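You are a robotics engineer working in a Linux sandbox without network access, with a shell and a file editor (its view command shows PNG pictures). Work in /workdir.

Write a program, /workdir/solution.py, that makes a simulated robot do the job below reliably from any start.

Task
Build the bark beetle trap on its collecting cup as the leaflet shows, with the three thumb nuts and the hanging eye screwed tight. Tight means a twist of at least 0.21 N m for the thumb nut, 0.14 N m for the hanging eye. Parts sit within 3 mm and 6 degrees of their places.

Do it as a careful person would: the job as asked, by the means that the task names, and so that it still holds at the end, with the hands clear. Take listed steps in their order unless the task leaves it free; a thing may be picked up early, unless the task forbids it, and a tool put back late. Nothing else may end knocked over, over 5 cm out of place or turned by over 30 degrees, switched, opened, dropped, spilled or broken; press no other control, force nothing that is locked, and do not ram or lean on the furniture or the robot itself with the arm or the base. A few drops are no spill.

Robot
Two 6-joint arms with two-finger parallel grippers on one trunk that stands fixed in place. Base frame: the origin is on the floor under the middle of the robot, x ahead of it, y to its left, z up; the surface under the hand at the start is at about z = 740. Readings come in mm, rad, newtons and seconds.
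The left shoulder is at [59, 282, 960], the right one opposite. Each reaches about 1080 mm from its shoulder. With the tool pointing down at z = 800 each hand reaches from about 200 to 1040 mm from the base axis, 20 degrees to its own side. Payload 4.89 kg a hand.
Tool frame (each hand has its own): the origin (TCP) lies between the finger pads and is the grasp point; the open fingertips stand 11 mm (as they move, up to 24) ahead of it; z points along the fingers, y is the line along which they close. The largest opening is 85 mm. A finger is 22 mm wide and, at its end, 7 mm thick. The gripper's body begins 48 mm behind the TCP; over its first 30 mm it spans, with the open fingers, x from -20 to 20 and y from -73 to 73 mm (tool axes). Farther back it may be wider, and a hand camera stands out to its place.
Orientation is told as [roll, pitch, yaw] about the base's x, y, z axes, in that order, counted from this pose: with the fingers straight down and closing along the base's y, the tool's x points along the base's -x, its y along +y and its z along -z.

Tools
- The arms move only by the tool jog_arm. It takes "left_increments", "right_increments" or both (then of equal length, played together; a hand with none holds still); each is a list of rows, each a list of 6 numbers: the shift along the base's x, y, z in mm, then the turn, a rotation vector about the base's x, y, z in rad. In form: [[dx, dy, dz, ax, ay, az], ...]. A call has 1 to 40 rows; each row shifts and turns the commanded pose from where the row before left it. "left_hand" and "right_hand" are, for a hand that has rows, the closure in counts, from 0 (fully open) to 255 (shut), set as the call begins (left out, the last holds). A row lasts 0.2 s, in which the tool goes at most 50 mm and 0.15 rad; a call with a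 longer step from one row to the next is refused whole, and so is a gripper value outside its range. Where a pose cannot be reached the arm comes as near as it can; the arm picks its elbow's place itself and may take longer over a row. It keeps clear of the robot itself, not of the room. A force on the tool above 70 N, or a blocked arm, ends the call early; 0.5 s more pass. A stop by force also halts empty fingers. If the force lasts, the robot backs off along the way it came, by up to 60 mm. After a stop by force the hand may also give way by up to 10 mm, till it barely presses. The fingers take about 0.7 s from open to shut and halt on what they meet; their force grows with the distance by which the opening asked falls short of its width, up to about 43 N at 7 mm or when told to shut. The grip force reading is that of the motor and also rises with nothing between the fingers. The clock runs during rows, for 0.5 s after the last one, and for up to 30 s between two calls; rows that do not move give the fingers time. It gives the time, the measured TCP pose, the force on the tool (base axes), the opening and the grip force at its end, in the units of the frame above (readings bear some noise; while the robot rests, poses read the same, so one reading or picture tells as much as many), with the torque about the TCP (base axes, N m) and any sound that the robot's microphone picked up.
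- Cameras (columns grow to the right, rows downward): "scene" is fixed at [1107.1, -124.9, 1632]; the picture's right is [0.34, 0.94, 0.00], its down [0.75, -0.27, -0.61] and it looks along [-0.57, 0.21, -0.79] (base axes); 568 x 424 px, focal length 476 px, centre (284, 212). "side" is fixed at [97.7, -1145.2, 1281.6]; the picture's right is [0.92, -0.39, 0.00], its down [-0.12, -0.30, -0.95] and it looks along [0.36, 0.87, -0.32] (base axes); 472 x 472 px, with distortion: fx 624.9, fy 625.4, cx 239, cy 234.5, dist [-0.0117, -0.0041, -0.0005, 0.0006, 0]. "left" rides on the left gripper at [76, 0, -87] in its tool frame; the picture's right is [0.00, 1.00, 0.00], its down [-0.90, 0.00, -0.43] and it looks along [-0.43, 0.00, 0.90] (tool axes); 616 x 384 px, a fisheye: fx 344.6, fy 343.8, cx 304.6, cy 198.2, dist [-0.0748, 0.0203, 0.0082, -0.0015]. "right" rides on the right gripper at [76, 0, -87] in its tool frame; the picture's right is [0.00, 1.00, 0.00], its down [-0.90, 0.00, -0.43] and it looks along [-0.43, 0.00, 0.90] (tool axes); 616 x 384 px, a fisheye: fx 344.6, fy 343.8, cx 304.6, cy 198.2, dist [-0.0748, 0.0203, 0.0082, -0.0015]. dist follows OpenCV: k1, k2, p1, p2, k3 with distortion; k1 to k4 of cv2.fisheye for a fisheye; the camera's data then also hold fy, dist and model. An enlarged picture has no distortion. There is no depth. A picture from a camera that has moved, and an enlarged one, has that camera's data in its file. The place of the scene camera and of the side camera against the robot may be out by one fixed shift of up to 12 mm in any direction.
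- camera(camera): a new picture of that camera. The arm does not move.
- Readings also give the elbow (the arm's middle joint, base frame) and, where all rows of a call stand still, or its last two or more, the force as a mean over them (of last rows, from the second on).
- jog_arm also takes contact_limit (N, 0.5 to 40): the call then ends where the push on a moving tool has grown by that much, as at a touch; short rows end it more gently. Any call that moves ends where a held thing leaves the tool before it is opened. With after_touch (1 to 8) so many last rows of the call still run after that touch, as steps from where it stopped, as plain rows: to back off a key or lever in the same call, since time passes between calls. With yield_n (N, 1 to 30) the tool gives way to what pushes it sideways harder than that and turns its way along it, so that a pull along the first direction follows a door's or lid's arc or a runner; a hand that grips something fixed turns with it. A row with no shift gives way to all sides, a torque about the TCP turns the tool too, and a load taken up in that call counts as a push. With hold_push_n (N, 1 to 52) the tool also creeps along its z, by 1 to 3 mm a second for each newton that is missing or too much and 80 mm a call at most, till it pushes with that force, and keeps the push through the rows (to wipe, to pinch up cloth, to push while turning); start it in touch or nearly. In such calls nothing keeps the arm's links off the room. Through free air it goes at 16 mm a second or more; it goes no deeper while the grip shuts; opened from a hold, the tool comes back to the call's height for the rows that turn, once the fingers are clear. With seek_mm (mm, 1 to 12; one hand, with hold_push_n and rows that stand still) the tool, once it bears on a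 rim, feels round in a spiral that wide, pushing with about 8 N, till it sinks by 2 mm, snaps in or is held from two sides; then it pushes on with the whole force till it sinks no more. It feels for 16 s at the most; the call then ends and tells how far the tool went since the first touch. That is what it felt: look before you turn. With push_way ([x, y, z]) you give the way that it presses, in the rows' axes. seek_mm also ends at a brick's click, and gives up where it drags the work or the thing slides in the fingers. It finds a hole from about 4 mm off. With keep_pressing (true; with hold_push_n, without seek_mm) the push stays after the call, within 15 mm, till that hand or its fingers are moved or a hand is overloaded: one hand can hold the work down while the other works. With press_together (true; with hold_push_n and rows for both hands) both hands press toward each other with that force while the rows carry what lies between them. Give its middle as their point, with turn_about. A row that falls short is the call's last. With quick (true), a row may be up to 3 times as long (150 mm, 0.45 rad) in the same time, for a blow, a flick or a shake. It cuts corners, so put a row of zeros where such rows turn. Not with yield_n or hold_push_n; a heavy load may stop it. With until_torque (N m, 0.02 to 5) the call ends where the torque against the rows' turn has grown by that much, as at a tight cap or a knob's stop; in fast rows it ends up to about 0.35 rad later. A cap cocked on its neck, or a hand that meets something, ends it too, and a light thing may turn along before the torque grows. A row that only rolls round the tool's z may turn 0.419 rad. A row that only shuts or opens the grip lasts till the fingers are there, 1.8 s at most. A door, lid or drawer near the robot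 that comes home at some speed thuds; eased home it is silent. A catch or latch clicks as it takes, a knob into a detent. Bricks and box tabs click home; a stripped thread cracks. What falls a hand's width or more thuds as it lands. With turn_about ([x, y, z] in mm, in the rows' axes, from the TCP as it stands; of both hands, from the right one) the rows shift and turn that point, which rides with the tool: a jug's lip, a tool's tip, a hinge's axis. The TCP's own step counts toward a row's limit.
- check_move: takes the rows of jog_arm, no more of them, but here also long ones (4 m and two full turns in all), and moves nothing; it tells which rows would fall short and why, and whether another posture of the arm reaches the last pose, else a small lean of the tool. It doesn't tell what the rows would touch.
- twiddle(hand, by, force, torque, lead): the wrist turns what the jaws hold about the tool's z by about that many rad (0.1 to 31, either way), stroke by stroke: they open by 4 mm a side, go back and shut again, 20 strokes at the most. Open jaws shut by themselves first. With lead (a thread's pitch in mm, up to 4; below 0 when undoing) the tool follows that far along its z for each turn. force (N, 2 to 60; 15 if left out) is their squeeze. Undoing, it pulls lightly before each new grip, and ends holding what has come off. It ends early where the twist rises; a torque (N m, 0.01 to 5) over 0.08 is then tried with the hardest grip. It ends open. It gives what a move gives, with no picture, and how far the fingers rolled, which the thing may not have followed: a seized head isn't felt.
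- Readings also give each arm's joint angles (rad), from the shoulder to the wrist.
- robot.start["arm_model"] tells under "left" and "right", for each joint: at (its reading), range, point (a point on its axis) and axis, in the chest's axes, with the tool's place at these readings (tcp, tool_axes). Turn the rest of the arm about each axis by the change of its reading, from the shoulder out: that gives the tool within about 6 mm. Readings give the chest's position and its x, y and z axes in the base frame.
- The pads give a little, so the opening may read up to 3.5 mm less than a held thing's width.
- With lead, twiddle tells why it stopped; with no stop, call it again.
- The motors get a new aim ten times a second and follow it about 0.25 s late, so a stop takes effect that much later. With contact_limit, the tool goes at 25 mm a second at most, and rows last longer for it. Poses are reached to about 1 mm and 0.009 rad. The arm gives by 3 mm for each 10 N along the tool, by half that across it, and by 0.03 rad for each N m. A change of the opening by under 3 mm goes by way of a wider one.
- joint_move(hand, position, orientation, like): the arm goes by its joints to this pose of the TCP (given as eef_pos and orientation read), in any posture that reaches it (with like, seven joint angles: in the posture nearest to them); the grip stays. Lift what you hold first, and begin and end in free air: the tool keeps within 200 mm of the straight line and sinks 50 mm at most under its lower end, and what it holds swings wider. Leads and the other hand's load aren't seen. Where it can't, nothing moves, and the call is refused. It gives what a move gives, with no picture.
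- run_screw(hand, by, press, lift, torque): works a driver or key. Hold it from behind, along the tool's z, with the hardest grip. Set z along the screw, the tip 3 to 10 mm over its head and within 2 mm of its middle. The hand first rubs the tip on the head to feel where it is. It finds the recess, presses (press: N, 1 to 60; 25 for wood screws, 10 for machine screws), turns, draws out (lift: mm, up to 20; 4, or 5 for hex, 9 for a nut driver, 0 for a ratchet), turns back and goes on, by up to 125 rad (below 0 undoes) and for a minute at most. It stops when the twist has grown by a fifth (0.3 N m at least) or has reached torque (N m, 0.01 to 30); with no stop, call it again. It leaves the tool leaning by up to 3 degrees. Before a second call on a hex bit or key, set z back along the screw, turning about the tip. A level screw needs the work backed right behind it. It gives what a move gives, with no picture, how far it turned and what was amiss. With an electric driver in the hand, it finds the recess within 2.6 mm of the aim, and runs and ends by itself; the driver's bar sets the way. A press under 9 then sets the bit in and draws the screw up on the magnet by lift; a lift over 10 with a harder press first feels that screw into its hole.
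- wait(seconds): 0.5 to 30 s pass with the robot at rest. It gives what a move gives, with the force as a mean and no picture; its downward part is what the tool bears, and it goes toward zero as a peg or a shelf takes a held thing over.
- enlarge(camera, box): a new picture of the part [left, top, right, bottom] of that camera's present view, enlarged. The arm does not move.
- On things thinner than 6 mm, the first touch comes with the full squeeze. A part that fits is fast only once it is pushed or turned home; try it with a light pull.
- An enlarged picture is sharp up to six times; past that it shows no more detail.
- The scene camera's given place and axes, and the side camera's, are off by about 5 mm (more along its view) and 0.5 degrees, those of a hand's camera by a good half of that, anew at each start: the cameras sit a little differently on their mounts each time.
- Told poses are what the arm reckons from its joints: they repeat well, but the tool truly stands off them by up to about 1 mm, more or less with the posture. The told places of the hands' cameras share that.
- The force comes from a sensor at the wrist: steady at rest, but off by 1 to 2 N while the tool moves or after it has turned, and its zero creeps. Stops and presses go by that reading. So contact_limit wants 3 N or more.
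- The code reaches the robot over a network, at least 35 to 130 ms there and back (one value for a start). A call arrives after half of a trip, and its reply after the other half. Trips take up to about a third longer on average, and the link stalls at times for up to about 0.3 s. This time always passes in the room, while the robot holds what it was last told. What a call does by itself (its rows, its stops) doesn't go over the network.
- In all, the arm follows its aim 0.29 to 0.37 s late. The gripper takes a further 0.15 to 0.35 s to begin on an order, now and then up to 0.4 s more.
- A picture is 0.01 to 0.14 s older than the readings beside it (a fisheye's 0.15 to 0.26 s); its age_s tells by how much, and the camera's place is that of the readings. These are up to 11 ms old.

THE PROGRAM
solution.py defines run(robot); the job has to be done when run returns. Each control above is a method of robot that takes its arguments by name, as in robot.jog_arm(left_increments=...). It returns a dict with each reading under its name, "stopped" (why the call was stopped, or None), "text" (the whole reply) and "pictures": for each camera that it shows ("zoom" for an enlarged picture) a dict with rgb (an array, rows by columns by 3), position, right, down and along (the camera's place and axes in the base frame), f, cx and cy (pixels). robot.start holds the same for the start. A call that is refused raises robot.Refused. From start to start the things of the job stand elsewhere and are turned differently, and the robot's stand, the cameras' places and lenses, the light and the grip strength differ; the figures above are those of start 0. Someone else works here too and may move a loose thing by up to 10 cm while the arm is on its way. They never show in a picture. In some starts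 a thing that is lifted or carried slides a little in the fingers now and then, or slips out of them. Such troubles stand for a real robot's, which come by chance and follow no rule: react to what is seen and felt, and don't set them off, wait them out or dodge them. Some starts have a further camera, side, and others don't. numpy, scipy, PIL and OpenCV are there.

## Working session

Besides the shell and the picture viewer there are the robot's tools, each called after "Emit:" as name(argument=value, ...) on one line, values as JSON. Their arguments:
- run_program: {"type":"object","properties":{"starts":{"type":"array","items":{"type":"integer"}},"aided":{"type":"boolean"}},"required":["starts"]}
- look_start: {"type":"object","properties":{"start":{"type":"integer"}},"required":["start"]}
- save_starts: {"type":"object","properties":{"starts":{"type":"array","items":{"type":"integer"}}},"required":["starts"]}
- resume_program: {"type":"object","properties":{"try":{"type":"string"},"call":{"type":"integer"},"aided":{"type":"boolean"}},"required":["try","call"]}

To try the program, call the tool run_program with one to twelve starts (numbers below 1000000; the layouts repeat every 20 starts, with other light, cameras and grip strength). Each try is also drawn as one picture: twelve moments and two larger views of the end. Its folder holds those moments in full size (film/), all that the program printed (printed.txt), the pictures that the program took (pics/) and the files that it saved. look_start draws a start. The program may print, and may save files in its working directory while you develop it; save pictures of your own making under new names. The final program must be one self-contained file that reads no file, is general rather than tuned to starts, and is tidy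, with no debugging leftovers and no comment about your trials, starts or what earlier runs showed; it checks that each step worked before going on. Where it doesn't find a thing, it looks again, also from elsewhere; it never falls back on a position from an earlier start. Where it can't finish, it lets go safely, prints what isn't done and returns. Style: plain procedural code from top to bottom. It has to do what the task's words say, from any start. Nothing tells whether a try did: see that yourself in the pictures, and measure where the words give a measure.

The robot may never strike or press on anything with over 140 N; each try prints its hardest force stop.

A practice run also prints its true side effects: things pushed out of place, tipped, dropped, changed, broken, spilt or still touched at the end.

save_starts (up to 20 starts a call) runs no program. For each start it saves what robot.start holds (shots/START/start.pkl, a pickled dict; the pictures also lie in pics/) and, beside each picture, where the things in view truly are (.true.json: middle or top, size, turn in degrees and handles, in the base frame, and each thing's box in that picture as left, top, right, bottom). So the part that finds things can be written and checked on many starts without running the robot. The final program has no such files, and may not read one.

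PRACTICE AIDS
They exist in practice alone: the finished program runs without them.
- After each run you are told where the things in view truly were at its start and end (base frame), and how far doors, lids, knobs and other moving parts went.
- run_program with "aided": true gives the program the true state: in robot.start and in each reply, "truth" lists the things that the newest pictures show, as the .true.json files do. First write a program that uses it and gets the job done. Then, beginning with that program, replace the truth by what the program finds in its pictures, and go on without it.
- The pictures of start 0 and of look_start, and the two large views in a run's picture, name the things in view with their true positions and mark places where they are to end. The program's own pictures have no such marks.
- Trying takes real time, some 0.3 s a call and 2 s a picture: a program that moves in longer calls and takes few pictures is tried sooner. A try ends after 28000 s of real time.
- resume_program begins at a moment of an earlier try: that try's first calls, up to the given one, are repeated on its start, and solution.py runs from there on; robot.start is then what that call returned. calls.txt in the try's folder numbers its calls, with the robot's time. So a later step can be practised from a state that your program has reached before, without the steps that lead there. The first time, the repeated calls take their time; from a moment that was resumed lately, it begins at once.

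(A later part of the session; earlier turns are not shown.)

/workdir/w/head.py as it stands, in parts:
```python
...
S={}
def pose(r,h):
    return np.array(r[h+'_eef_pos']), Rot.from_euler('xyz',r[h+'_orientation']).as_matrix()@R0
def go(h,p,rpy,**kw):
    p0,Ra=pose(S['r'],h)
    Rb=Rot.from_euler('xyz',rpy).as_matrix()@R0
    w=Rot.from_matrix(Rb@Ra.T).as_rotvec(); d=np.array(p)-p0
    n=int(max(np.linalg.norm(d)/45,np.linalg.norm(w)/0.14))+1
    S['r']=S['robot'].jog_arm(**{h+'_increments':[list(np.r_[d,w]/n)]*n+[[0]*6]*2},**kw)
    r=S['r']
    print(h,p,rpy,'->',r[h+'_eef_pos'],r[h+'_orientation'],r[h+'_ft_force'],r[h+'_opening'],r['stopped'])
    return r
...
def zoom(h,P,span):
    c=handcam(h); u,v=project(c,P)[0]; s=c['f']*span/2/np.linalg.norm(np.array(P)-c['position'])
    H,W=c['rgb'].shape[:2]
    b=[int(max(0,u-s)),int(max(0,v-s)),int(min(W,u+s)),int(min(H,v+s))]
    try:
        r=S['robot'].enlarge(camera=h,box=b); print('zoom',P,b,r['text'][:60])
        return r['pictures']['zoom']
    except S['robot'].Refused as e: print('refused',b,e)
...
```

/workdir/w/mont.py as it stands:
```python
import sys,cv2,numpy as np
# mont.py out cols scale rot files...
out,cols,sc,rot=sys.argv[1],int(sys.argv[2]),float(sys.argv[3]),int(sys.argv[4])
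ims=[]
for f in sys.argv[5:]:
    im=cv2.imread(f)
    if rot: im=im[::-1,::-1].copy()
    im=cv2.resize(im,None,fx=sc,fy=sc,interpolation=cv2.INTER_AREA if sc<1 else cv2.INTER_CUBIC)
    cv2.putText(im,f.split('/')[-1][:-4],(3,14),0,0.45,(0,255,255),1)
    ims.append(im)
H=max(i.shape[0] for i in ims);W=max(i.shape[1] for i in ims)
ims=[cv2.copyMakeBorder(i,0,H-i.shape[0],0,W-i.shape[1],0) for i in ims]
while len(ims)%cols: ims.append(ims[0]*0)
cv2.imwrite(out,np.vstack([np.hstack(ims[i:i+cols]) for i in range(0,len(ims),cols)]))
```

View /workdir/w/a.png

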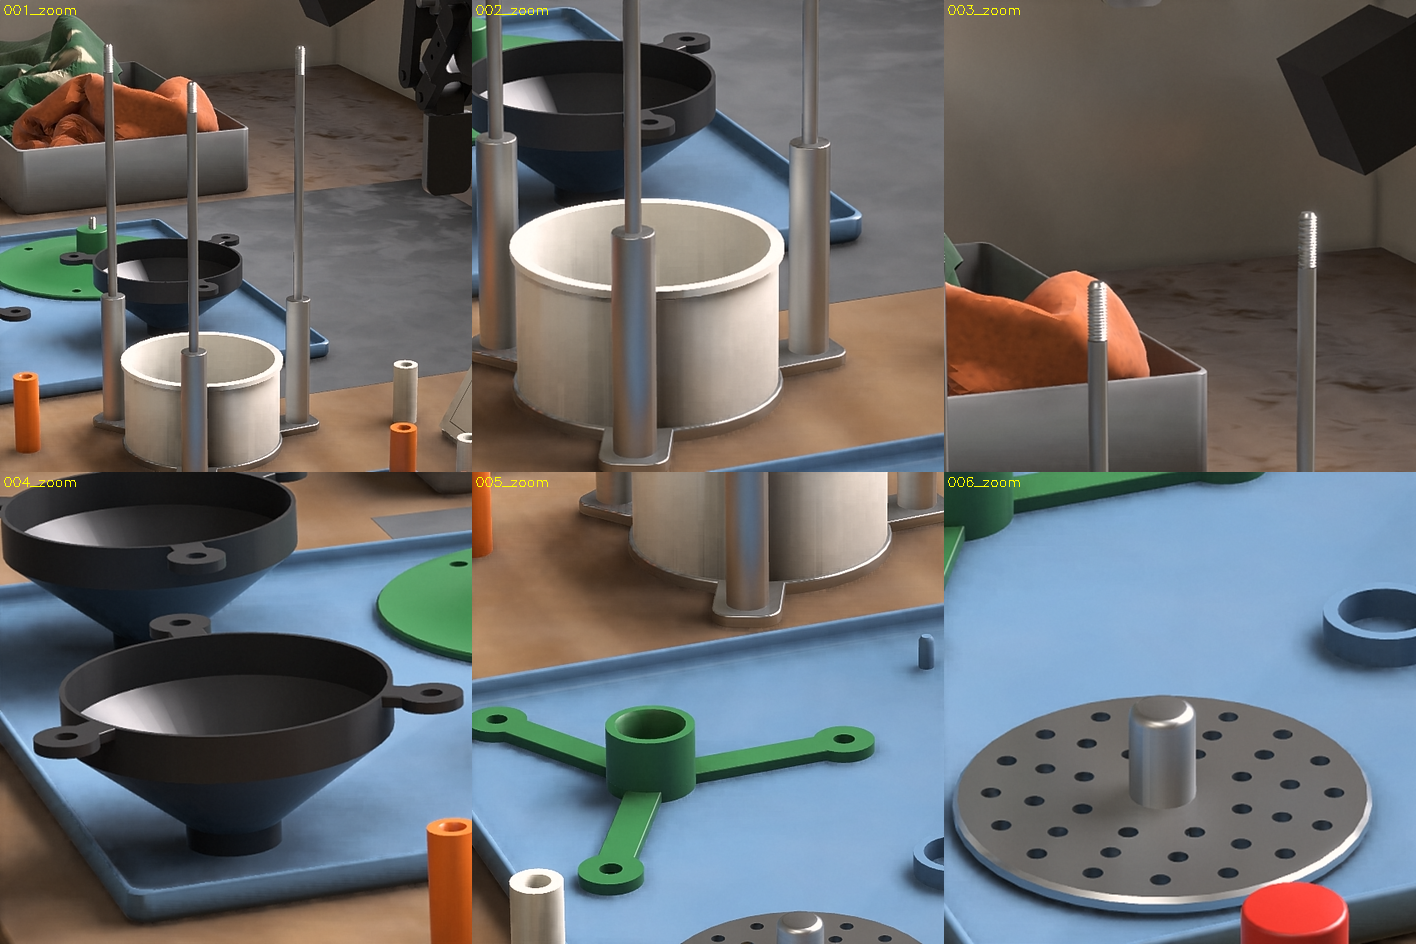

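View /workdir/w/b.png

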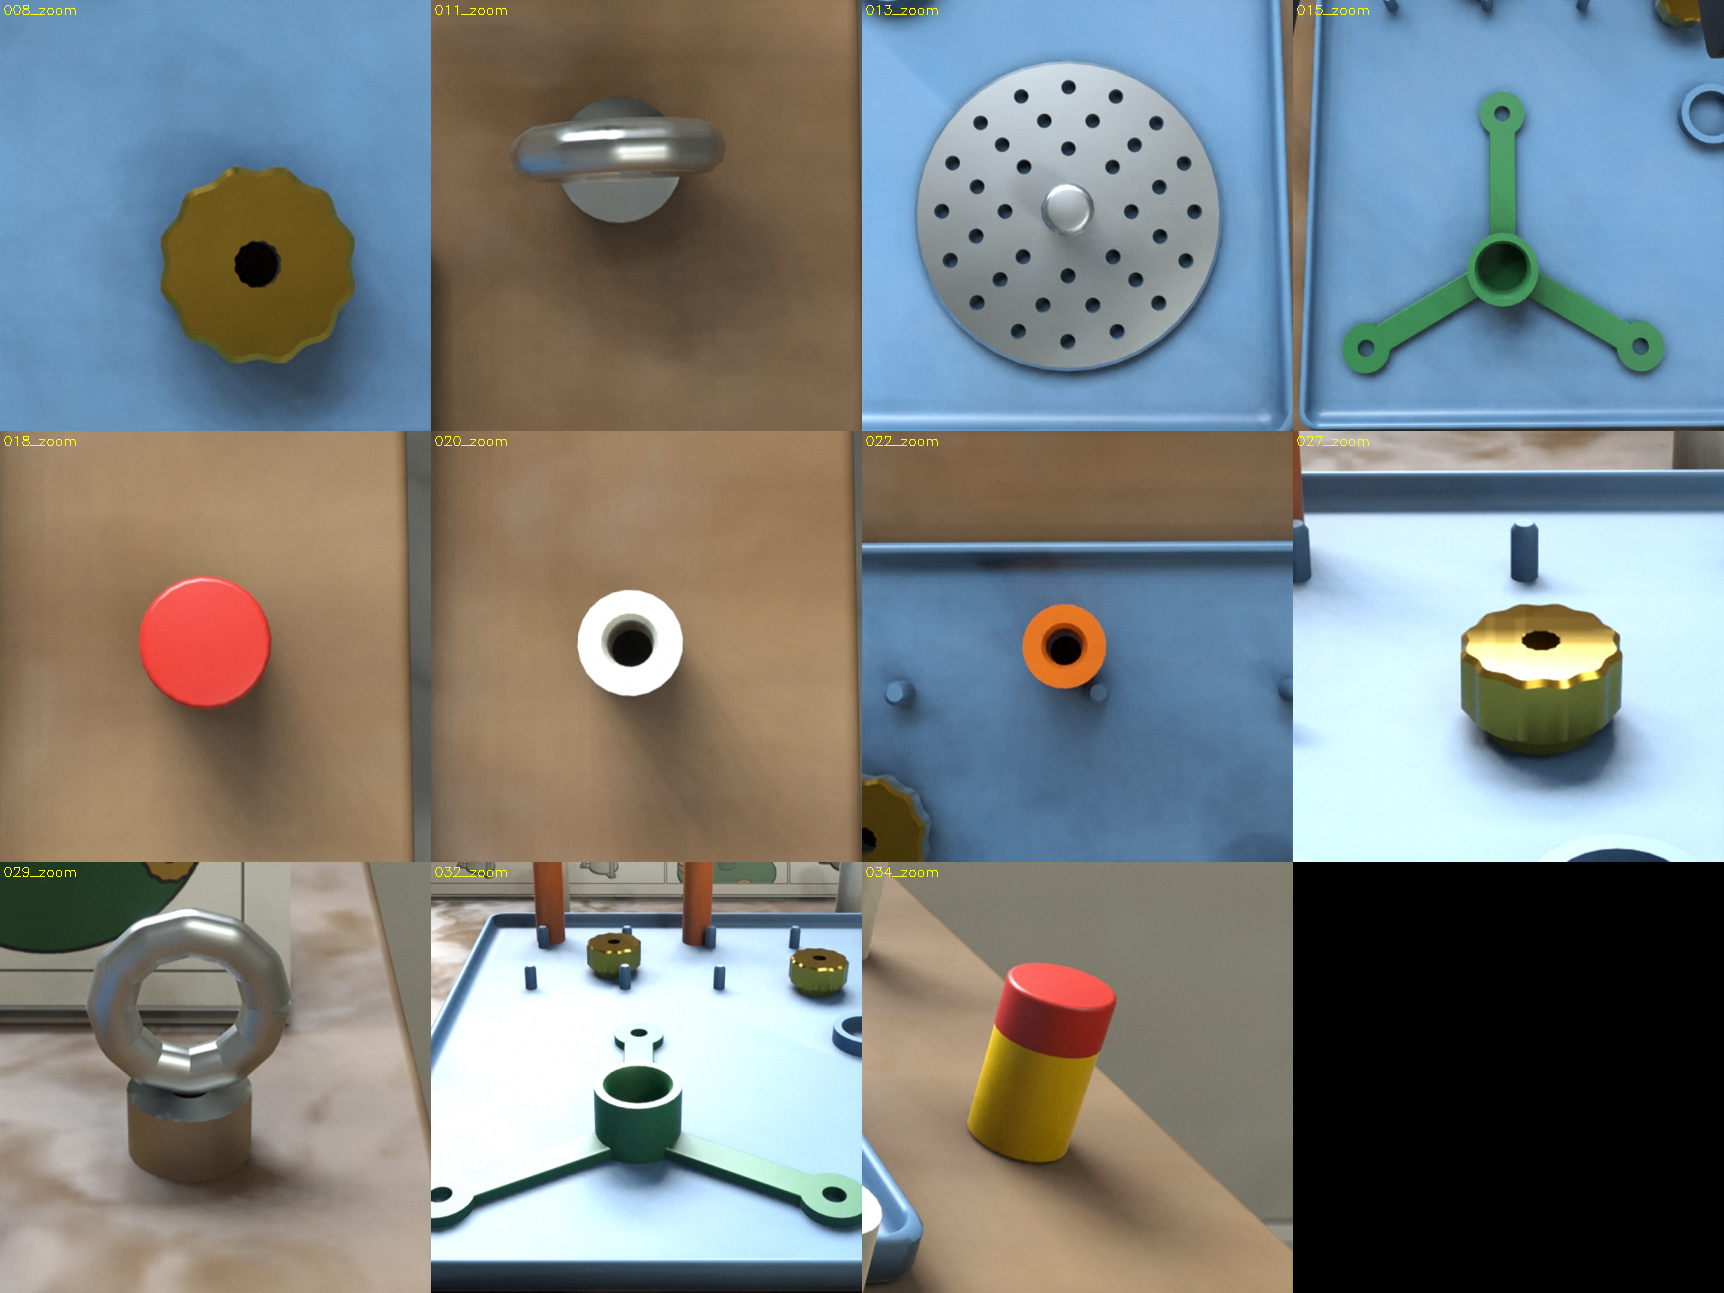

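View /workdir/w/c.png

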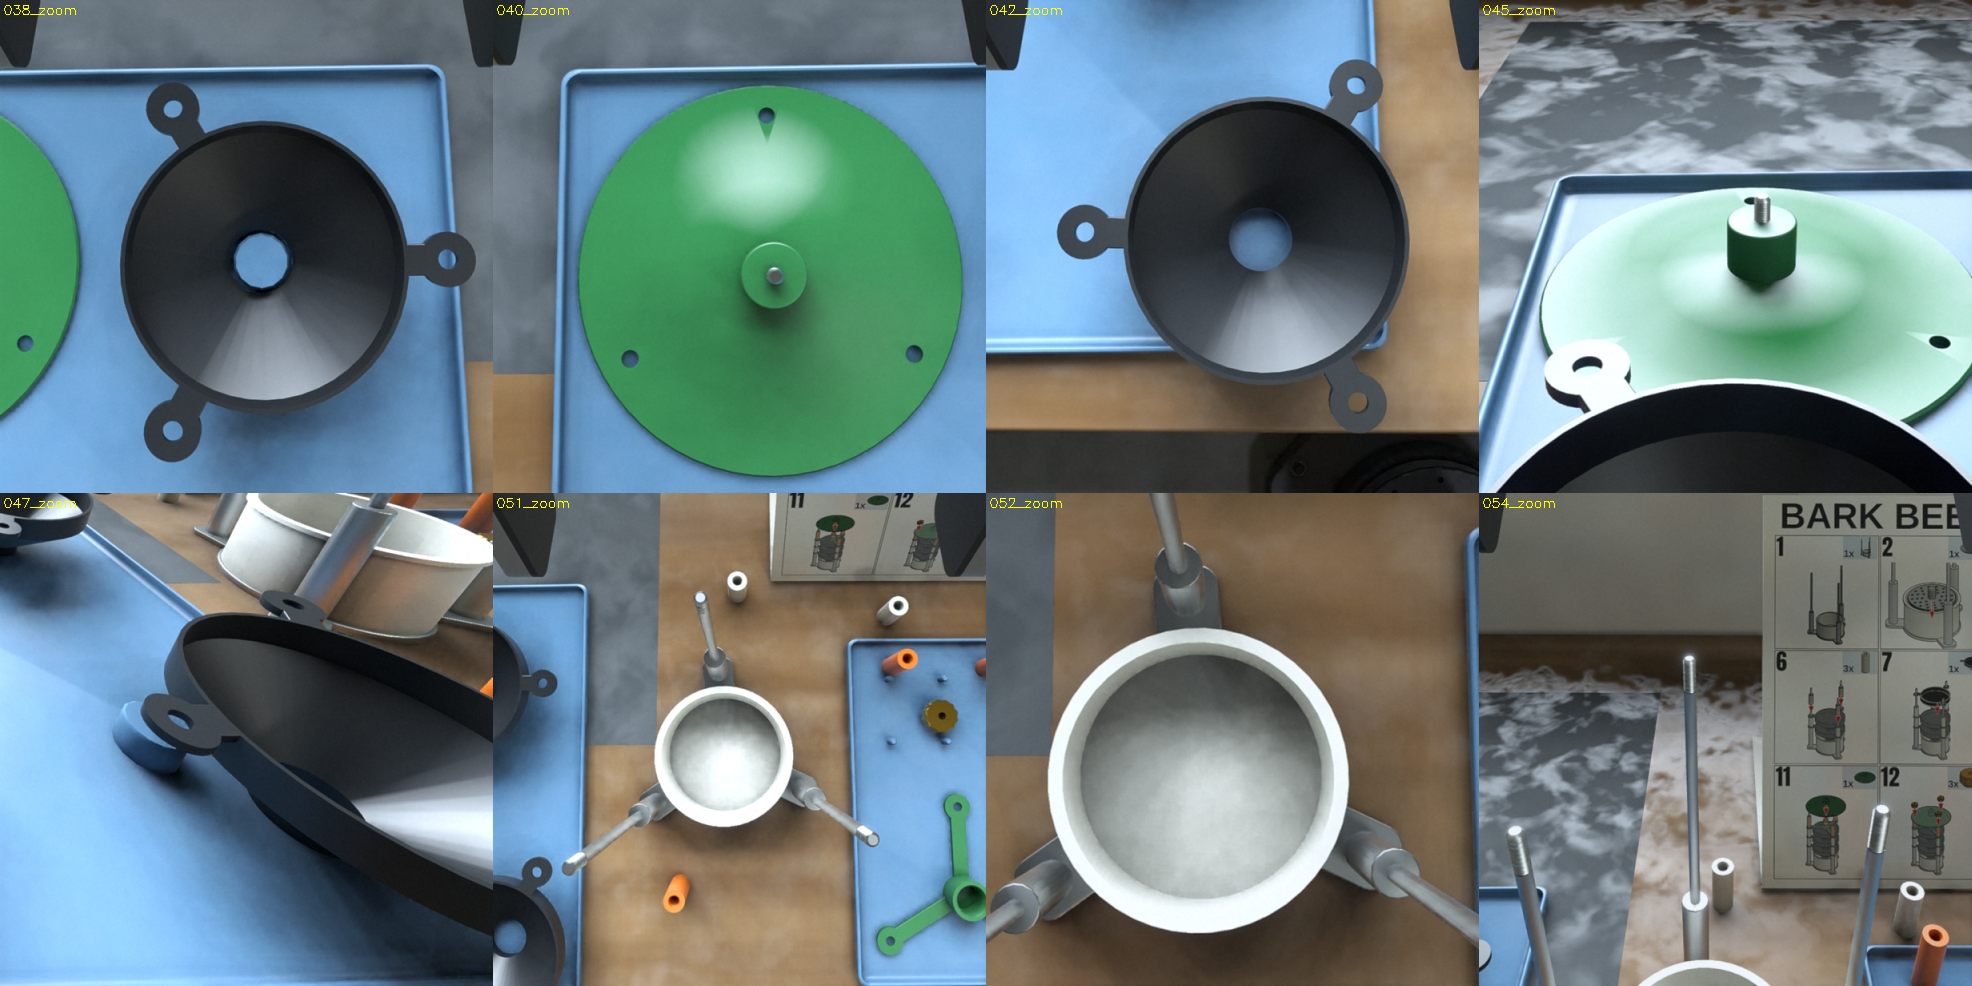

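```bash
cd /workdir && cat > w/lib.py <<'E'
import numpy as np, json, cv2
def load(f):
    c=json.load(open(f+'.json'))
    for k in('position','right','down','along'): c[k]=np.array(c[k],float)
    c['rgb']=cv2.imread(f+'.png')[:,:,::-1].copy()
    return c
def ray(c,uv):
    uv=np.atleast_2d(np.asarray(uv,float))
    x=(uv[:,0]-c['cx'])/c['f'];y=(uv[:,1]-c['cy'])/c.get('fy',c['f'])
    return x[:,None]*c['right']+y[:,None]*c['down']+c['along']
def onz(c,uv,z):
    d=ray(c,uv); return c['position']+d*((z-c['position'][2])/d[:,2])[:,None]
def onvert(c,uv,xy):
    # intersect with vertical plane through xy facing the camera
    d=ray(c,uv); n=np.r_[np.array(xy)-c['position'][:2],0]; n/=np.linalg.norm(n)
    return c['position']+d*(((np.r_[xy,0]-c['position'])@n)/(d@n))[:,None]
E
cat > w/t.py <<'E'
import sys; sys.path.insert(0,'w')
from lib import *
np.set_printoptions(precision=1,suppress=True)
D='runs/004_start0/pics/'
def un(p,col,row,s): # montage px to picture px (rotated)
    n=round(616*s); p=np.array(p,float)-[col*n,row*n]; return 615-p/s
c=load(D+'038_zoom'); P=onz(c,un([[173,109],[447,259],[172,431]],0,0,.8),800); m=P.mean(0); print('funnel',P,m,np.linalg.norm(P-m,axis=1))
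print('hole',np.diff(onz(c,un([[438,259],[456.5,259]],0,0,.8),800),axis=0),'lug',np.diff(onz(c,un([[447,231],[447,287]],0,0,.8),800),axis=0),'rim',onz(c,un([[120,266],[125,266],[404,266],[409,266]],0,0,.8),800))
c=load(D+'040_zoom'); P=onz(c,un([[766,115],[630,358],[914,354]],1,0,.8),748); m=P.mean(0); print('roof',P,m,np.linalg.norm(P-m,axis=1))
print('dia',np.diff(onz(c,un([[579,280],[963,280]],1,0,.8),747),axis=0),'hole',np.diff(onz(c,un([[621,358],[639,358]],1,0,.8),748),axis=0),'boss',np.diff(onz(c,un([[741,275],[807,275]],1,0,.8),775),axis=0))
c=load(D+'045_zoom'); print('roof side',onvert(c,un([[1762,199],[1762,221],[1728,221],[1796,221],[1728,262]],3,0,.8),m[:2]))
c=load(D+'051_zoom'); P=onz(c,un([[700,597],[568,868],[873,841]],1,1,.8),997); m=P.mean(0); print('rods',P,m,np.linalg.norm(P-m,axis=1))
c=load(D+'052_zoom'); print('cup',onz(c,un([[1048,779],[1064,779],[1334,779],[1349,779]],2,1,.8),800))
c=load(D+'054_zoom'); print('rod side',onvert(c,un([[1689,657],[1690,693],[1684,693],[1696,693],[1695,901],[1683,901],[1707,901]],3,1,.8),P[0,:2]))
c=load(D+'015_zoom'); P=onz(c,un([[1502,113],[1366,348],[1640,346]],3,0,.7),748); m=P.mean(0); print('holder',P,m,np.linalg.norm(P-m,axis=1))
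print('hub',onz(c,un([[1468,269],[1475,269],[1531,269],[1538,269]],3,0,.7),766),'hole',onz(c,un([[1357.5,348],[1375,348]],3,0,.7),748))
c=load(D+'008_zoom'); P=onz(c,un([[258,264],[160,264],[355,264],[235,264],[281,264]],0,0,.7),760); print('nut',P)
c=load(D+'027_zoom'); print('nut side',onvert(c,un([[1541,640],[1461,650],[1622,650],[1462,705],[1621,705],[1480,722],[1600,722]],3,1,.7),P[0,:2]))
c=load(D+'011_zoom'); P=onz(c,un([[620,160],[620,96],[620,223],[511,157],[726,147]],1,0,.7),754); print('eye',P)
c=load(D+'029_zoom'); print('eye side',onvert(c,un([[188,908],[88,1005],[290,1005],[136,1005],[240,1005],[127,1090],[251,1090],[128,1148],[251,1148]],0,2,.7),P[0,:2]))
c=load(D+'020_zoom'); print('spacer',onz(c,un([[578,642],[601,642],[609,642],[654,642],[659,642],[683,642]],1,1,.7),780))
c=load(D+'013_zoom'); print('sieve',onz(c,un([[1041,208],[1094,208]],2,0,.7),766))
c=load(D+'004_zoom'); print('funnel side',onvert(c,np.array([[60,688],[394,688],[60,725],[394,725],[187,830],[280,830],[187,846]])-[0,472],[434,273]))
c=load(D+'002_zoom'); print('cup side',onvert(c,np.array([[510,243],[784,243],[512,385],[781,385]])-[472,0],[575,100]))
E
python3 w/t.py
```

```text
funnel [[687.3 343.4 800. ]
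 [629.4 239.6 800. ]
 [568.2 342.  800. ]] [628.3 308.3 800. ] [68.6 68.7 68.9]
hole [[-0.  -6.9  0. ]] lug [[-20.8   1.    0. ]] rim [[627.  362.4 800. ]
 [627.  360.5 800. ]
 [626.8 255.8 800. ]
 [626.8 254.  800. ]]
roof [[695.3 477.3 748. ]
 [590.6 535.6 748. ]
 [592.1 415.7 748. ]] [626.  476.2 748. ] [69.3 69.1 69.4]
dia [[  -0.3 -165.4    0. ]] hole [[-0.  -7.6  0. ]] boss [[ -0.  -25.6   0. ]]
roof side [[626.  475.9 785.3]
 [626.  475.8 776.2]
 [626.6 488.2 775.9]
 [625.4 463.3 776.4]
 [626.6 488.3 758.2]]
rods [[644.2 105.6 997. ]
 [535.9 156.4 997. ]
 [545.4  37.1 997. ]] [575.2  99.7 997. ] [69.2 69.  69.3]
cup [[574.9 152.  800. ]
 [574.9 146.5 800. ]
 [574.4  53.8 800. ]
 [574.4  48.6 800. ]]
rod side [[644.1 105.7 996.3]
 [644.1 105.7 976.4]
 [644.  108.6 976.5]
 [644.3 102.9 976.3]
 [644.1 106.3 830.3]
 [643.7 113.3 830.8]
 [644.5  99.3 829.9]]
holder [[ 531.1  -91.1  748. ]
 [ 426.   -30.6  748. ]
 [ 426.1 -151.5  748. ]] [461.1 -91.  748. ] [70.  69.9 69.8]
hub [[ 461.2  -76.6  766. ]
 [ 461.2  -79.5  766. ]
 [ 461.  -103.   766. ]
 [ 461.  -105.9  766. ]] hole [[426.1 -26.8 748. ]
 [426.  -34.5 748. ]]
nut [[ 585.2 -177.6  760. ]
 [ 585.2 -164.   760. ]
 [ 585.3 -191.1  760. ]
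 [ 585.2 -174.4  760. ]
 [ 585.3 -180.8  760. ]]
nut side [[ 585.2 -177.7  759.9]
 [ 585.6 -164.2  757.9]
 [ 584.9 -191.3  758.1]
 [ 585.6 -164.2  747. ]
 [ 584.9 -191.4  747.3]
 [ 585.5 -167.3  743.6]
 [ 585.  -187.9  743.8]]
eye [[ 683.2 -338.1  754. ]
 [ 694.4 -338.1  754. ]
 [ 672.3 -338.2  754. ]
 [ 683.6 -319.2  754. ]
 [ 685.5 -356.6  754. ]]
eye side [[ 683.2 -337.9  786.6]
 [ 682.8 -320.8  768.6]
 [ 683.5 -355.1  768.4]
 [ 683.  -329.   768.6]
 [ 683.3 -346.6  768.4]
 [ 683.  -327.1  751.9]
 [ 683.3 -348.7  751.7]
 [ 683.  -327.   739.9]
 [ 683.3 -348.8  739.7]]
spacer [[ 531.8 -333.8  780. ]
 [ 531.8 -337.3  780. ]
 [ 531.8 -338.5  780. ]
 [ 531.9 -345.4  780. ]
 [ 531.9 -346.1  780. ]
 [ 531.9 -349.8  780. ]]
sieve [[ 455.6 -234.   766. ]
 [ 455.6 -247.9  766. ]]
funnel side [[373.7 287.3 788.3]
 [481.2 261.8 782.1]
 [372.9 287.5 775.2]
 [480.6 261.9 768.9]
 [411.6 278.3 735.2]
 [441.8 271.1 733.3]
 [411.3 278.4 729.5]]
cup side [[523.1 119.9 788.4]
 [620.5  82.5 787.2]
 [522.7 120.1 730. ]
 [619.6  82.9 728.8]]
```

```bash
cd /workdir && sed -i "s/print(h,p,rpy,'->'/print(h,[round(float(x),1) for x in p],rpy,'->'/" w/head.py && cp w/head.py solution.py; cat >> solution.py <<'E'
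def jog(h,rows,**kw):
    p0,Ra=pose(S['r'],h);t0=S['r']['time']
    r=S['r']=S['robot'].jog_arm(**{h+'_increments':rows},**kw)
    p1,Rb=pose(r,h)
    print('jog',np.round(np.sum(rows,0),4).tolist(),kw,'->',np.round(p1-p0,1).tolist(),np.round(Rot.from_matrix(Rb@Ra.T).as_rotvec(),3).tolist(),'at',r[h+'_eef_pos'],r[h+'_orientation'],'F',r[h+'_ft_force'],r[h+'_opening'],r['stopped'],round(r['time']-t0,1))
    return r
def run(robot):
    S.update(r=robot.start,robot=robot)
    Z=[0]*6
    go('right',[560,-300,1000],[0,0,0],right_hand=210)
    zoom('side',[530,-300,1070],260)
    go('left',[540,-60,1070],[0,-1.3,-1.57])
    zoom('left',[530,-300,1060],260)
    go('right',[560,-300,1000],[0,0,-1.57])
    zoom('left',[560,-280,1060],260)
    go('left',[560,300,1100],[0,0,0])
    go('right',[560,-300,1000],[0,0,0])
    for d in ([0,0,0],[0,0,0],[.3,0,0],[.3,0,0],[-.3,0,0],[-.3,0,0],[0,.5,0],[0,.5,0],[0,-1,0],[1,1,0],[-1,-1,0],[0,0,-2],[0,0,-2],[0,0,-2],[0,0,-10],[0,0,-10],[0,0,-40],[0,0,10],[0,0,-10],[30,0,0],[-30,0,0]):
        jog('right',[d+[0,0,0],Z])
    for d in ([.003,0,0],[.003,0,0],[-.006,0,0],[0,.005,0],[0,.005,0],[0,-.01,0],[0,0,.005],[0,0,.005],[0,0,.005],[0,0,-.005],[0,0,-.005],[0,0,-.005]):
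        jog('right',[[0,0,0]+d,Z])
    go('right',[610,-345,790],[0,0,1.57],right_hand=255)
    for g in (255,210,175):
        jog('right',[Z],right_hand=g)
        r=jog('right',[[0,0,-1,0,0,0]]*35,contact_limit=4)
        jog('right',[Z,Z,Z])
        jog('right',[[0,0,6,0,0,0],Z])
    print(r['text'])
E
```

```text
(no output)
```

Emit:
run_program(starts=[0], aided=true)

```text
start 0: the program ran to its end; ended at 82 s after 54 calls; force stops 0; side effects: none; picture: runs/005_start0/film.png
truly, at the start (base frame, mm): collecting cup middle [593.0, 102.0, 868.0], turned -85.0 degrees; trap funnel middle [469.0, 496.0, 772.0], turned -59.0 degrees; trap funnel middle [434.0, 286.0, 772.0], turned -1.0 degrees; trap funnel middle [642.0, 316.0, 772.0], turned -59.0 degrees; short spacer middle [373.0, -271.0, 760.0], turned -12.0 degrees; short spacer middle [533.0, -344.0, 760.0], turned -145.0 degrees; short spacer middle [700.0, -222.0, 760.0], turned 40.0 degrees; short spacer middle [718.0, 90.0, 760.0], turned -171.0 degrees; short spacer middle [385.0, -212.0, 760.0], turned -143.0 degrees; short spacer middle [697.0, -42.0, 760.0], turned 12.0 degrees; long spacer middle [650.0, -125.0, 769.0], turned 139.0 degrees; long spacer middle [471.0, 138.0, 765.0], turned -16.0 degrees; long spacer middle [651.0, -43.0, 769.0], turned 111.0 degrees; drain sieve middle [457.0, -243.0, 756.0], turned -90.0 degrees; lure holder middle [480.0, -93.0, 755.0], turned -90.0 degrees; lure vial middle [442.0, -347.0, 760.0], turned -11.0 degrees
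truly, at the end (base frame, mm): collecting cup middle [593.0, 102.0, 868.0], turned -85.0 degrees; trap funnel middle [469.0, 496.0, 772.0], turned -59.0 degrees; trap funnel middle [434.0, 286.0, 772.0], turned -1.0 degrees; trap funnel middle [642.0, 316.0, 772.0], turned -59.0 degrees; short spacer middle [373.0, -271.0, 760.0], turned -12.0 degrees; short spacer middle [533.0, -344.0, 760.0], turned -145.0 degrees; short spacer middle [700.0, -222.0, 760.0], turned 40.0 degrees; short spacer middle [718.0, 90.0, 760.0], turned -171.0 degrees; short spacer middle [385.0, -212.0, 760.0], turned -143.0 degrees; short spacer middle [697.0, -42.0, 760.0], turned 12.0 degrees; long spacer middle [650.0, -125.0, 769.0], turned 139.0 degrees; long spacer middle [471.0, 138.0, 765.0], turned -16.0 degrees; long spacer middle [651.0, -43.0, 769.0], turned 111.0 degrees; drain sieve middle [457.0, -243.0, 756.0], turned -90.0 degrees; lure holder middle [480.0, -93.0, 755.0], turned -90.0 degrees; lure vial middle [442.0, -347.0, 760.0], turned -11.0 degrees
] F [0.4, 0.0, -0.1] 0.0 None 1.1
jog [0, 0, 0, 0, 0, 0] {'right_hand': 210} -> [-0.1, 0.0, 0.1] [0.0, 0.0, 0.0] at [610.6, -345.8, 770.5] [0.007, 0.004, 1.572] F [-0.1, -0.5, -0.2] 14.8 None 1.6
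jog [0, 0, -35, 0, 0, 0] {'contact_limit': 4} -> [0.2, 0.0, -5.5] [0.002, 0.0, 0.0] at [610.8, -345.8, 765.0] [0.007, 0.002, 1.572] F [-0.1, 0.3, 1.6] 14.8 stopped in row 9 (right hand): the force on the tool changed by as much as was asked; the commanded pose now lies on the row's line, as far along as the tool got 2.3
jog [0, 0, 0, 0, 0, 0] {} -> [0.0, 0.0, 0.0] [-0.002, -0.0, -0.0] at [610.8, -345.8, 765.0] [0.007, 0.004, 1.572] F [-0.1, 0.2, 1.1] 14.8 None 1.4
jog [0, 0, 6, 0, 0, 0] {} -> [-0.2, 0.0, 6.1] [0.0, 0.0, 0.0] at [610.6, -345.8, 771.1] [0.007, 0.004, 1.572] F [-0.2, 1.1, 1.4] 14.8 None 1.2
jog [0, 0, 0, 0, 0, 0] {'right_hand': 175} -> [0.0, 0.0, 0.1] [0.0, 0.0, 0.0] at [610.6, -345.8, 771.2] [0.007, 0.004, 1.572] F [-0.4, 1.0, 1.4] 26.8 None 1.4
jog [0, 0, -35, 0, 0, 0] {'contact_limit': 4} -> [0.0, -0.2, -6.9] [0.002, -0.003, 0.001] at [610.6, -346.0, 764.3] [0.004, 0.002, 1.573] F [0.7, 0.0, 0.7] 26.8 stopped in row 11 (right hand): the force on the tool changed by as much as was asked; the commanded pose now lies on the row's line, as far along as the tool got 2.7
jog [0, 0, 0, 0, 0, 0] {} -> [0.0, 0.0, 0.0] [0.0, 0.0, 0.0] at [610.6, -346.0, 764.3] [0.004, 0.002, 1.573] F [0.6, 0.4, 0.0] 26.8 None 1.4
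jog [0, 0, 6, 0, 0, 0] {} -> [0.1, 0.1, 6.4] [-0.001, -0.0, 0.0] at [610.7, -345.9, 770.7] [0.004, 0.003, 1.573] F [0.9, -0.4, -0.7] 26.8 None 1.2
time: 79.8
left_eef_pos: [559.4, 300.7, 1100.3]
left_orientation: [-0.002, -0.004, 0.0]
left_ft_force: [-0.4, 0.6, 0.0]
left_moment: [-0.08, -0.07, 0.0]
left_opening: 85.2
left_grasp_force: 0.0
left_joint angles: [-0.03, 0.012, 0.0, 1.669, 1.682, 1.569, -0.03]
left_elbow: [64.8, 412.9, 1385.0]
right_eef_pos: [610.6, -346.0, 764.3]
right_orientation: [0.004, 0.002, 1.573]
right_ft_force: [0.7, 0.0, 0.7]
right_moment: [0.02, 0.15, 0.01]
right_opening: 26.8
right_grasp_force: 0.0
right_joint angles: [-0.108, 0.529, 0.0, 1.998, 2.524, 1.573, -1.682]
right_elbow: [273.8, -435.9, 1327.0]
right joints allow a turn about the tool's z of: [4.712, -1.222]
chest position: [-0.0, -0.0, 960.0]
chest axes: [[1.0, 0.0, 0.0], [0.0, 1.0, 0.0], [0.0, 0.0, 1.0]]
stopped in row 11 (right hand): the force on the tool changed by as much as was asked; the commanded pose now lies on the row's line, as far along as the tool got
```

```bash
cd /workdir/runs/005_start0; cut -c1-200 printed.txt | head -48; cd pics; python3 ../../../w/mont.py ../../../w/a.png 3 1 0 $(ls *zoom.png)
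```

```text
right [560.0, -300.0, 1000.0] [0, 0, 0] -> [559.7, -299.8, 999.7] [-0.002, 0.002, 0.002] [0.0, -0.8, -0.1] 14.8 None
zoom [530, -300, 1070] [203, 82, 370, 249] 2.82 times; it has an f, cx and cy of its own
left [540.0, -60.0, 1070.0] [0, -1.3, -1.57] -> [539.8, -60.5, 1069.7] [0.0, -1.298, -1.565] [-3.5, -2.9, 1.2] 85.2 None
zoom [530, -300, 1060] [164, 50, 422, 308] 2.06 times; it has an f, cx and cy of its own
right [560.0, -300.0, 1000.0] [0, 0, -1.57] -> [560.2, -300.1, 999.8] [-0.002, -0.002, -1.571] [-0.2, -2.6, 0.0] 14.8 None
zoom [560, -280, 1060] [187, 45, 461, 319] 1.89 times; it has an f, cx and cy of its own
left [560.0, 300.0, 1100.0] [0, 0, 0] -> [559.4, 300.6, 1100.4] [-0.002, -0.004, 0.0] [-0.4, -0.6, 0.0] 85.2 None
right [560.0, -300.0, 1000.0] [0, 0, 0] -> [560.0, -299.9, 999.7] [0.004, 0.0, -0.005] [0.3, -0.8, -0.2] 14.8 None
jog [0, 0, 0, 0, 0, 0] {} -> [0.0, 0.0, 0.1] [0.0, 0.0, 0.0] at [560.0, -299.9, 999.8] [0.004, 0.0, -0.005] F [0.0, -1.3, -0.1] 14.8 None 1.2
jog [0, 0, 0, 0, 0, 0] {} -> [0.0, 0.0, -0.1] [0.0, 0.0, 0.0] at [560.0, -299.9, 999.7] [0.004, 0.0, -0.005] F [0.2, -1.0, -0.2] 14.8 None 1.1
jog [0.3, 0.0, 0.0, 0.0, 0.0, 0.0] {} -> [0.0, 0.0, 0.0] [0.0, 0.0, 0.0] at [560.0, -299.9, 999.7] [0.004, 0.0, -0.005] F [0.5, -0.5, -0.3] 14.8 None 1.2
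jog [0.3, 0.0, 0.0, 0.0, 0.0, 0.0] {} -> [1.0, -0.1, 0.2] [0.0, 0.0, 0.0] at [561.0, -300.0, 999.9] [0.004, 0.0, -0.005] F [0.4, -0.8, -0.5] 14.8 None 1.2
jog [-0.3, 0.0, 0.0, 0.0, 0.0, 0.0] {} -> [-0.1, 0.0, 0.0] [0.0, 0.0, 0.0] at [560.9, -300.0, 999.9] [0.004, 0.0, -0.005] F [0.1, -1.0, -0.3] 14.8 None 1.2
jog [-0.3, 0.0, 0.0, 0.0, 0.0, 0.0] {} -> [-1.0, 0.3, -0.1] [0.0, 0.0, 0.0] at [559.9, -299.7, 999.8] [0.004, 0.0, -0.005] F [0.4, -1.0, -0.4] 14.8 None 1.2
jog [0.0, 0.5, 0.0, 0.0, 0.0, 0.0] {} -> [0.1, 0.0, 0.0] [0.0, 0.0, 0.0] at [560.0, -299.7, 999.8] [0.004, 0.0, -0.005] F [0.1, -0.8, -0.5] 14.8 None 1.2
jog [0.0, 0.5, 0.0, 0.0, 0.0, 0.0] {} -> [0.0, 0.0, 0.0] [0.0, 0.0, 0.0] at [560.0, -299.7, 999.8] [0.004, 0.0, -0.005] F [-0.2, -1.0, -0.2] 14.8 None 1.1
jog [0, -1, 0, 0, 0, 0] {} -> [0.0, 0.0, 0.0] [0.0, 0.0, 0.0] at [560.0, -299.7, 999.8] [0.004, 0.0, -0.005] F [0.0, -1.1, -0.3] 14.8 None 1.2
jog [1, 1, 0, 0, 0, 0] {} -> [1.3, 0.9, 0.0] [0.0, 0.0, 0.0] at [561.3, -298.8, 999.8] [0.004, 0.0, -0.005] F [-0.1, -0.8, -0.5] 14.8 None 1.2
jog [-1, -1, 0, 0, 0, 0] {} -> [-1.4, -0.8, -0.1] [0.0, 0.0, 0.0] at [559.9, -299.6, 999.7] [0.004, 0.0, -0.005] F [0.3, -0.7, -0.8] 14.8 None 1.2
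jog [0, 0, -2, 0, 0, 0] {} -> [0.0, -0.1, -1.7] [0.0, 0.0, 0.0] at [559.9, -299.7, 998.0] [0.004, 0.0, -0.005] F [-0.1, -0.9, 0.1] 14.8 None 1.2
jog [0, 0, -2, 0, 0, 0] {} -> [0.2, 0.2, -2.2] [0.0, 0.0, 0.0] at [560.1, -299.5, 995.8] [0.004, 0.0, -0.005] F [0.8, -0.8, 0.6] 14.8 None 1.2
jog [0, 0, -2, 0, 0, 0] {} -> [-0.2, -0.2, -1.6] [0.0, 0.0, 0.0] at [559.9, -299.7, 994.2] [0.004, 0.0, -0.005] F [0.6, -0.4, -0.1] 14.8 None 1.1
jog [0, 0, -10, 0, 0, 0] {} -> [0.1, 0.1, -10.1] [0.0, 0.0, 0.0] at [560.0, -299.6, 984.1] [0.004, 0.0, -0.005] F [-0.7, -1.2, -0.5] 14.8 None 1.2
jog [0, 0, -10, 0, 0, 0] {} -> [0.1, -0.2, -10.2] [0.0, 0.0, 0.0] at [560.1, -299.8, 973.9] [0.004, 0.0, -0.005] F [0.6, -0.8, 0.2] 14.8 None 1.2
jog [0, 0, -40, 0, 0, 0] {} -> [0.1, -0.1, -39.4] [0.0, 0.0, 0.0] at [560.2, -299.9, 934.5] [0.004, 0.0, -0.005] F [0.2, -0.2, 0.0] 14.8 None 1.2
jog [0, 0, 10, 0, 0, 0] {} -> [-0.2, 0.2, 9.5] [0.0, 0.0, 0.0] at [560.0, -299.7, 944.0] [0.004, 0.0, -0.005] F [0.2, -0.9, -0.6] 14.8 None 1.2
jog [0, 0, -10, 0, 0, 0] {} -> [-0.2, 0.3, -10.0] [0.0, 0.0, 0.0] at [559.8, -299.4, 934.0] [0.004, 0.0, -0.005] F [0.7, 0.1, -0.2] 14.8 None 1.2
jog [30, 0, 0, 0, 0, 0] {} -> [30.1, -0.5, -0.1] [0.0, 0.0, 0.0] at [589.9, -299.9, 933.9] [0.004, 0.0, -0.005] F [0.1, -0.8, -0.5] 14.8 None 1.2
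jog [-30, 0, 0, 0, 0, 0] {} -> [-29.7, 0.4, -0.2] [-0.0, -0.002, 0.0] at [560.2, -299.5, 933.7] [0.004, -0.002, -0.005] F [0.2, -0.9, -0.9] 14.8 None 1.1
jog [0.0, 0.0, 0.0, 0.003, 0.0, 0.0] {} -> [0.0, 0.1, -0.1] [0.0, 0.002, -0.0] at [560.2, -299.4, 933.6] [0.004, 0.0, -0.005] F [0.3, -1.0, -0.5] 14.8 None 1.2
jog [0.0, 0.0, 0.0, 0.003, 0.0, 0.0] {} -> [0.0, -0.2, 0.1] [0.008, -0.003, 0.0] at [560.2, -299.6, 933.7] [0.012, -0.003, -0.005] F [0.6, -1.0, -0.4] 14.8 None 1.2
jog [0.0, 0.0, 0.0, -0.006, 0.0, 0.0] {} -> [0.0, 0.2, 0.0] [-0.008, 0.003, -0.0] at [560.2, -299.4, 933.7] [0.004, 0.0, -0.005] F [0.0, -1.4, -0.5] 14.8 None 1.2
jog [0.0, 0.0, 0.0, 0.0, 0.005, 0.0] {} -> [0.1, 0.0, 0.0] [0.0, 0.0, 0.0] at [560.3, -299.4, 933.7] [0.004, 0.0, -0.005] F [0.2, -1.6, -0.6] 14.8 None 1.2
jog [0.0, 0.0, 0.0, 0.0, 0.005, 0.0] {} -> [0.0, 0.0, -0.1] [0.003, 0.009, -0.001] at [560.3, -299.4, 933.6] [0.007, 0.009, -0.006] F [0.4, -0.9, -0.7] 14.8 None 1.2
jog [0.0, 0.0, 0.0, 0.0, -0.01, 0.0] {} -> [0.0, 0.0, 0.1] [-0.003, -0.009, 0.001] at [560.3, -299.4, 933.7] [0.004, 0.0, -0.005] F [0.5, -0.8, -0.5] 14.8 None 1.2
jog [0.0, 0.0, 0.0, 0.0, 0.0, 0.005] {} -> [0.0, 0.0, 0.0] [0.0, 0.0, 0.009] at [560.3, -299.4, 933.7] [0.004, 0.0, 0.004] F [0.3, -0.9, -0.5] 14.8 None 1.1
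jog [0.0, 0.0, 0.0, 0.0, 0.0, 0.005] {} -> [0.0, 0.0, 0.0] [0.0, 0.0, 0.0] at [560.3, -299.4, 933.7] [0.004, 0.0, 0.004] F [0.5, -0.8, -0.6] 14.8 None 1.2
jog [0.0, 0.0, 0.0, 0.0, 0.0, 0.005] {} -> [0.0, 0.0, 0.0] [-0.001, -0.0, 0.008] at [560.3, -299.4, 933.7] [0.003, 0.0, 0.012] F [0.3, -1.1, -0.7] 14.8 None 1.2
jog [0.0, 0.0, 0.0, 0.0, 0.0, -0.005] {} -> [0.0, 0.0, 0.0] [0.0, 0.0, 0.0] at [560.3, -299.4, 933.7] [0.003, 0.0, 0.012] F [0.2, -1.4, -0.6] 14.8 None 1.2
jog [0.0, 0.0, 0.0, 0.0, 0.0, -0.005] {} -> [0.0, 0.1, 0.0] [0.001, 0.0, -0.008] at [560.3, -299.3, 933.7] [0.004, 0.0, 0.004] F [0.5, -1.2, 0.2] 14.8 None 1.2
jog [0.0, 0.0, 0.0, 0.0, 0.0, -0.005] {} -> [-0.3, -0.6, 0.1] [-0.001, -0.002, -0.009] at [560.0, -299.9, 933.8] [0.003, -0.002, -0.005] F [0.4, -0.7, -0.7] 14.8 None 1.2
right [610.0, -345.0, 790.0] [0, 0, 1.57] -> [610.6, -345.6, 789.9] [0.007, 0.004, 1.572] [1.0, 0.8, -0.5] 0.0 None
jog [0, 0, 0, 0, 0, 0] {'right_hand': 255} -> [0.0, 0.1, 0.1] [0.0, 0.0, 0.0] at [610.6, -345.5, 790.0] [0.007, 0.004, 1.572] F [1.0, 1.1, -0.9] 0.0 None 1.0
jog [0, 0, -35, 0, 0, 0] {'contact_limit': 4} -> [0.4, -0.3, -25.5] [0.0, 0.0, 0.0] at [611.0, -345.8, 764.5] [0.007, 0.004, 1.572] F [0.9, -0.3, 1.3] 0.0 stopped in row 28 (right hand): the force on 
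jog [0, 0, 0, 0, 0, 0] {} -> [0.0, 0.0, 0.0] [0.0, 0.0, 0.0] at [611.0, -345.8, 764.5] [0.007, 0.004, 1.572] F [0.5, 0.0, 1.0] 0.0 None 1.4
jog [0, 0, 6, 0, 0, 0] {} -> [-0.3, 0.0, 5.9] [0.0, 0.0, 0.0] at [610.7, -345.8, 770.4] [0.007, 0.004, 1.572] F [0.4, 0.0, -0.1] 0.0 None 1.1
jog [0, 0, 0, 0, 0, 0] {'right_hand': 210} -> [-0.1, 0.0, 0.1] [0.0, 0.0, 0.0] at [610.6, -345.8, 770.5] [0.007, 0.004, 1.572] F [-0.1, -0.5, -0.2] 14.8 None 1.6
jog [0, 0, -35, 0, 0, 0] {'contact_limit': 4} -> [0.2, 0.0, -5.5] [0.002, 0.0, 0.0] at [610.8, -345.8, 765.0] [0.007, 0.002, 1.572] F [-0.1, 0.3, 1.6] 14.8 stopped in row 9 (right hand): the force on 
```

View /workdir/w/a.png

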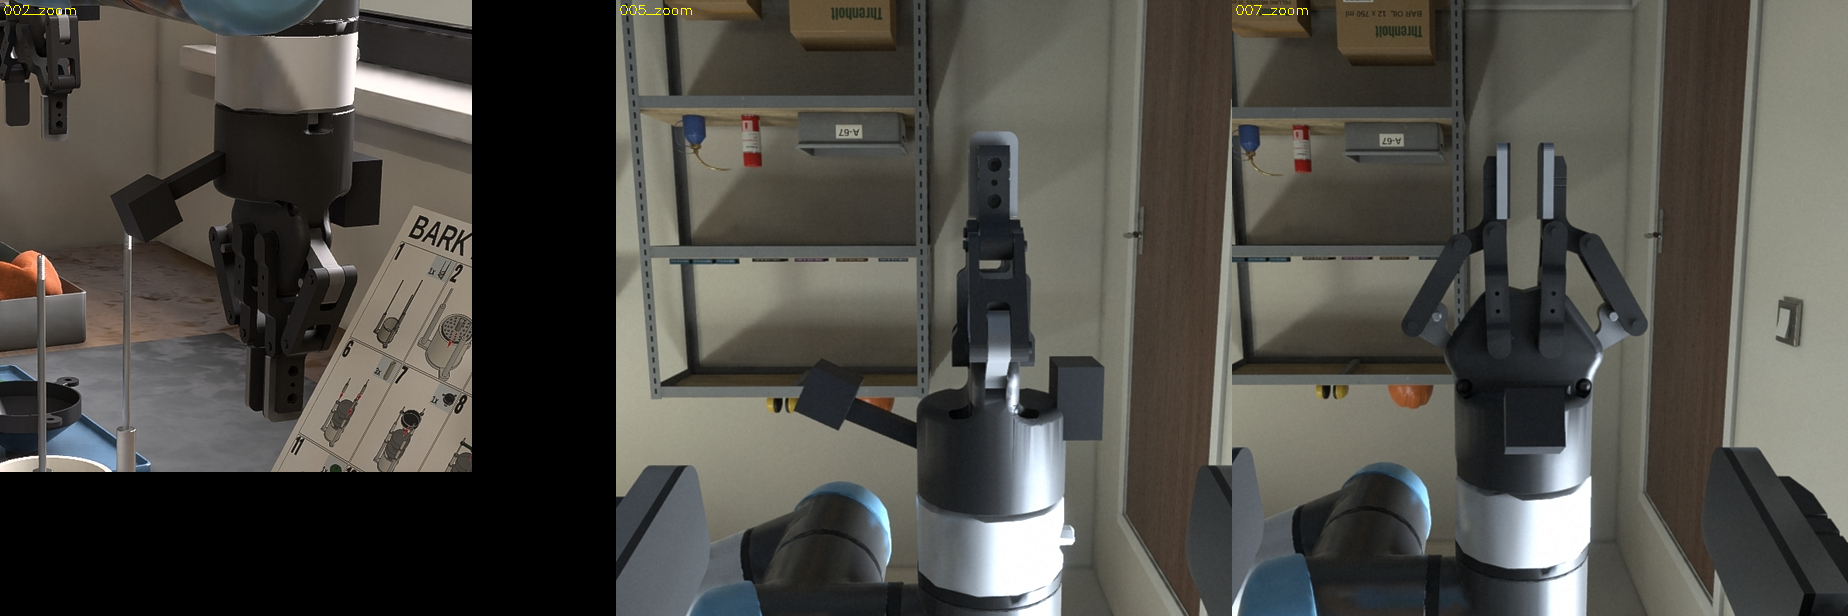

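```bash
cd /workdir && cp w/head.py solution.py; cat >> solution.py <<'E'
import time
def run(robot):
    S.update(r=robot.start,robot=robot)
    Z=[0]*6
    go('right',[560,-300,1000],[0,0,0],right_hand=210)
    log=[]
    t=time.time()
    for ax,st,n in ((0,.2,18),(1,.2,18),(2,.2,14),(3,.002,12),(5,.002,12)):
        c=0
        for s in [st]*n+[-st]*n:
            d=[0]*6; d[ax]=s; c+=s
            r=robot.jog_arm(right_increments=[d])
            log.append([ax,c]+r['right_eef_pos']+r['right_orientation']+r['right_joint angles']+r['chest position'])
    np.save('log.npy',np.array(log))
    print(time.time()-t,len(log))
E
```

```text
(no output)
```

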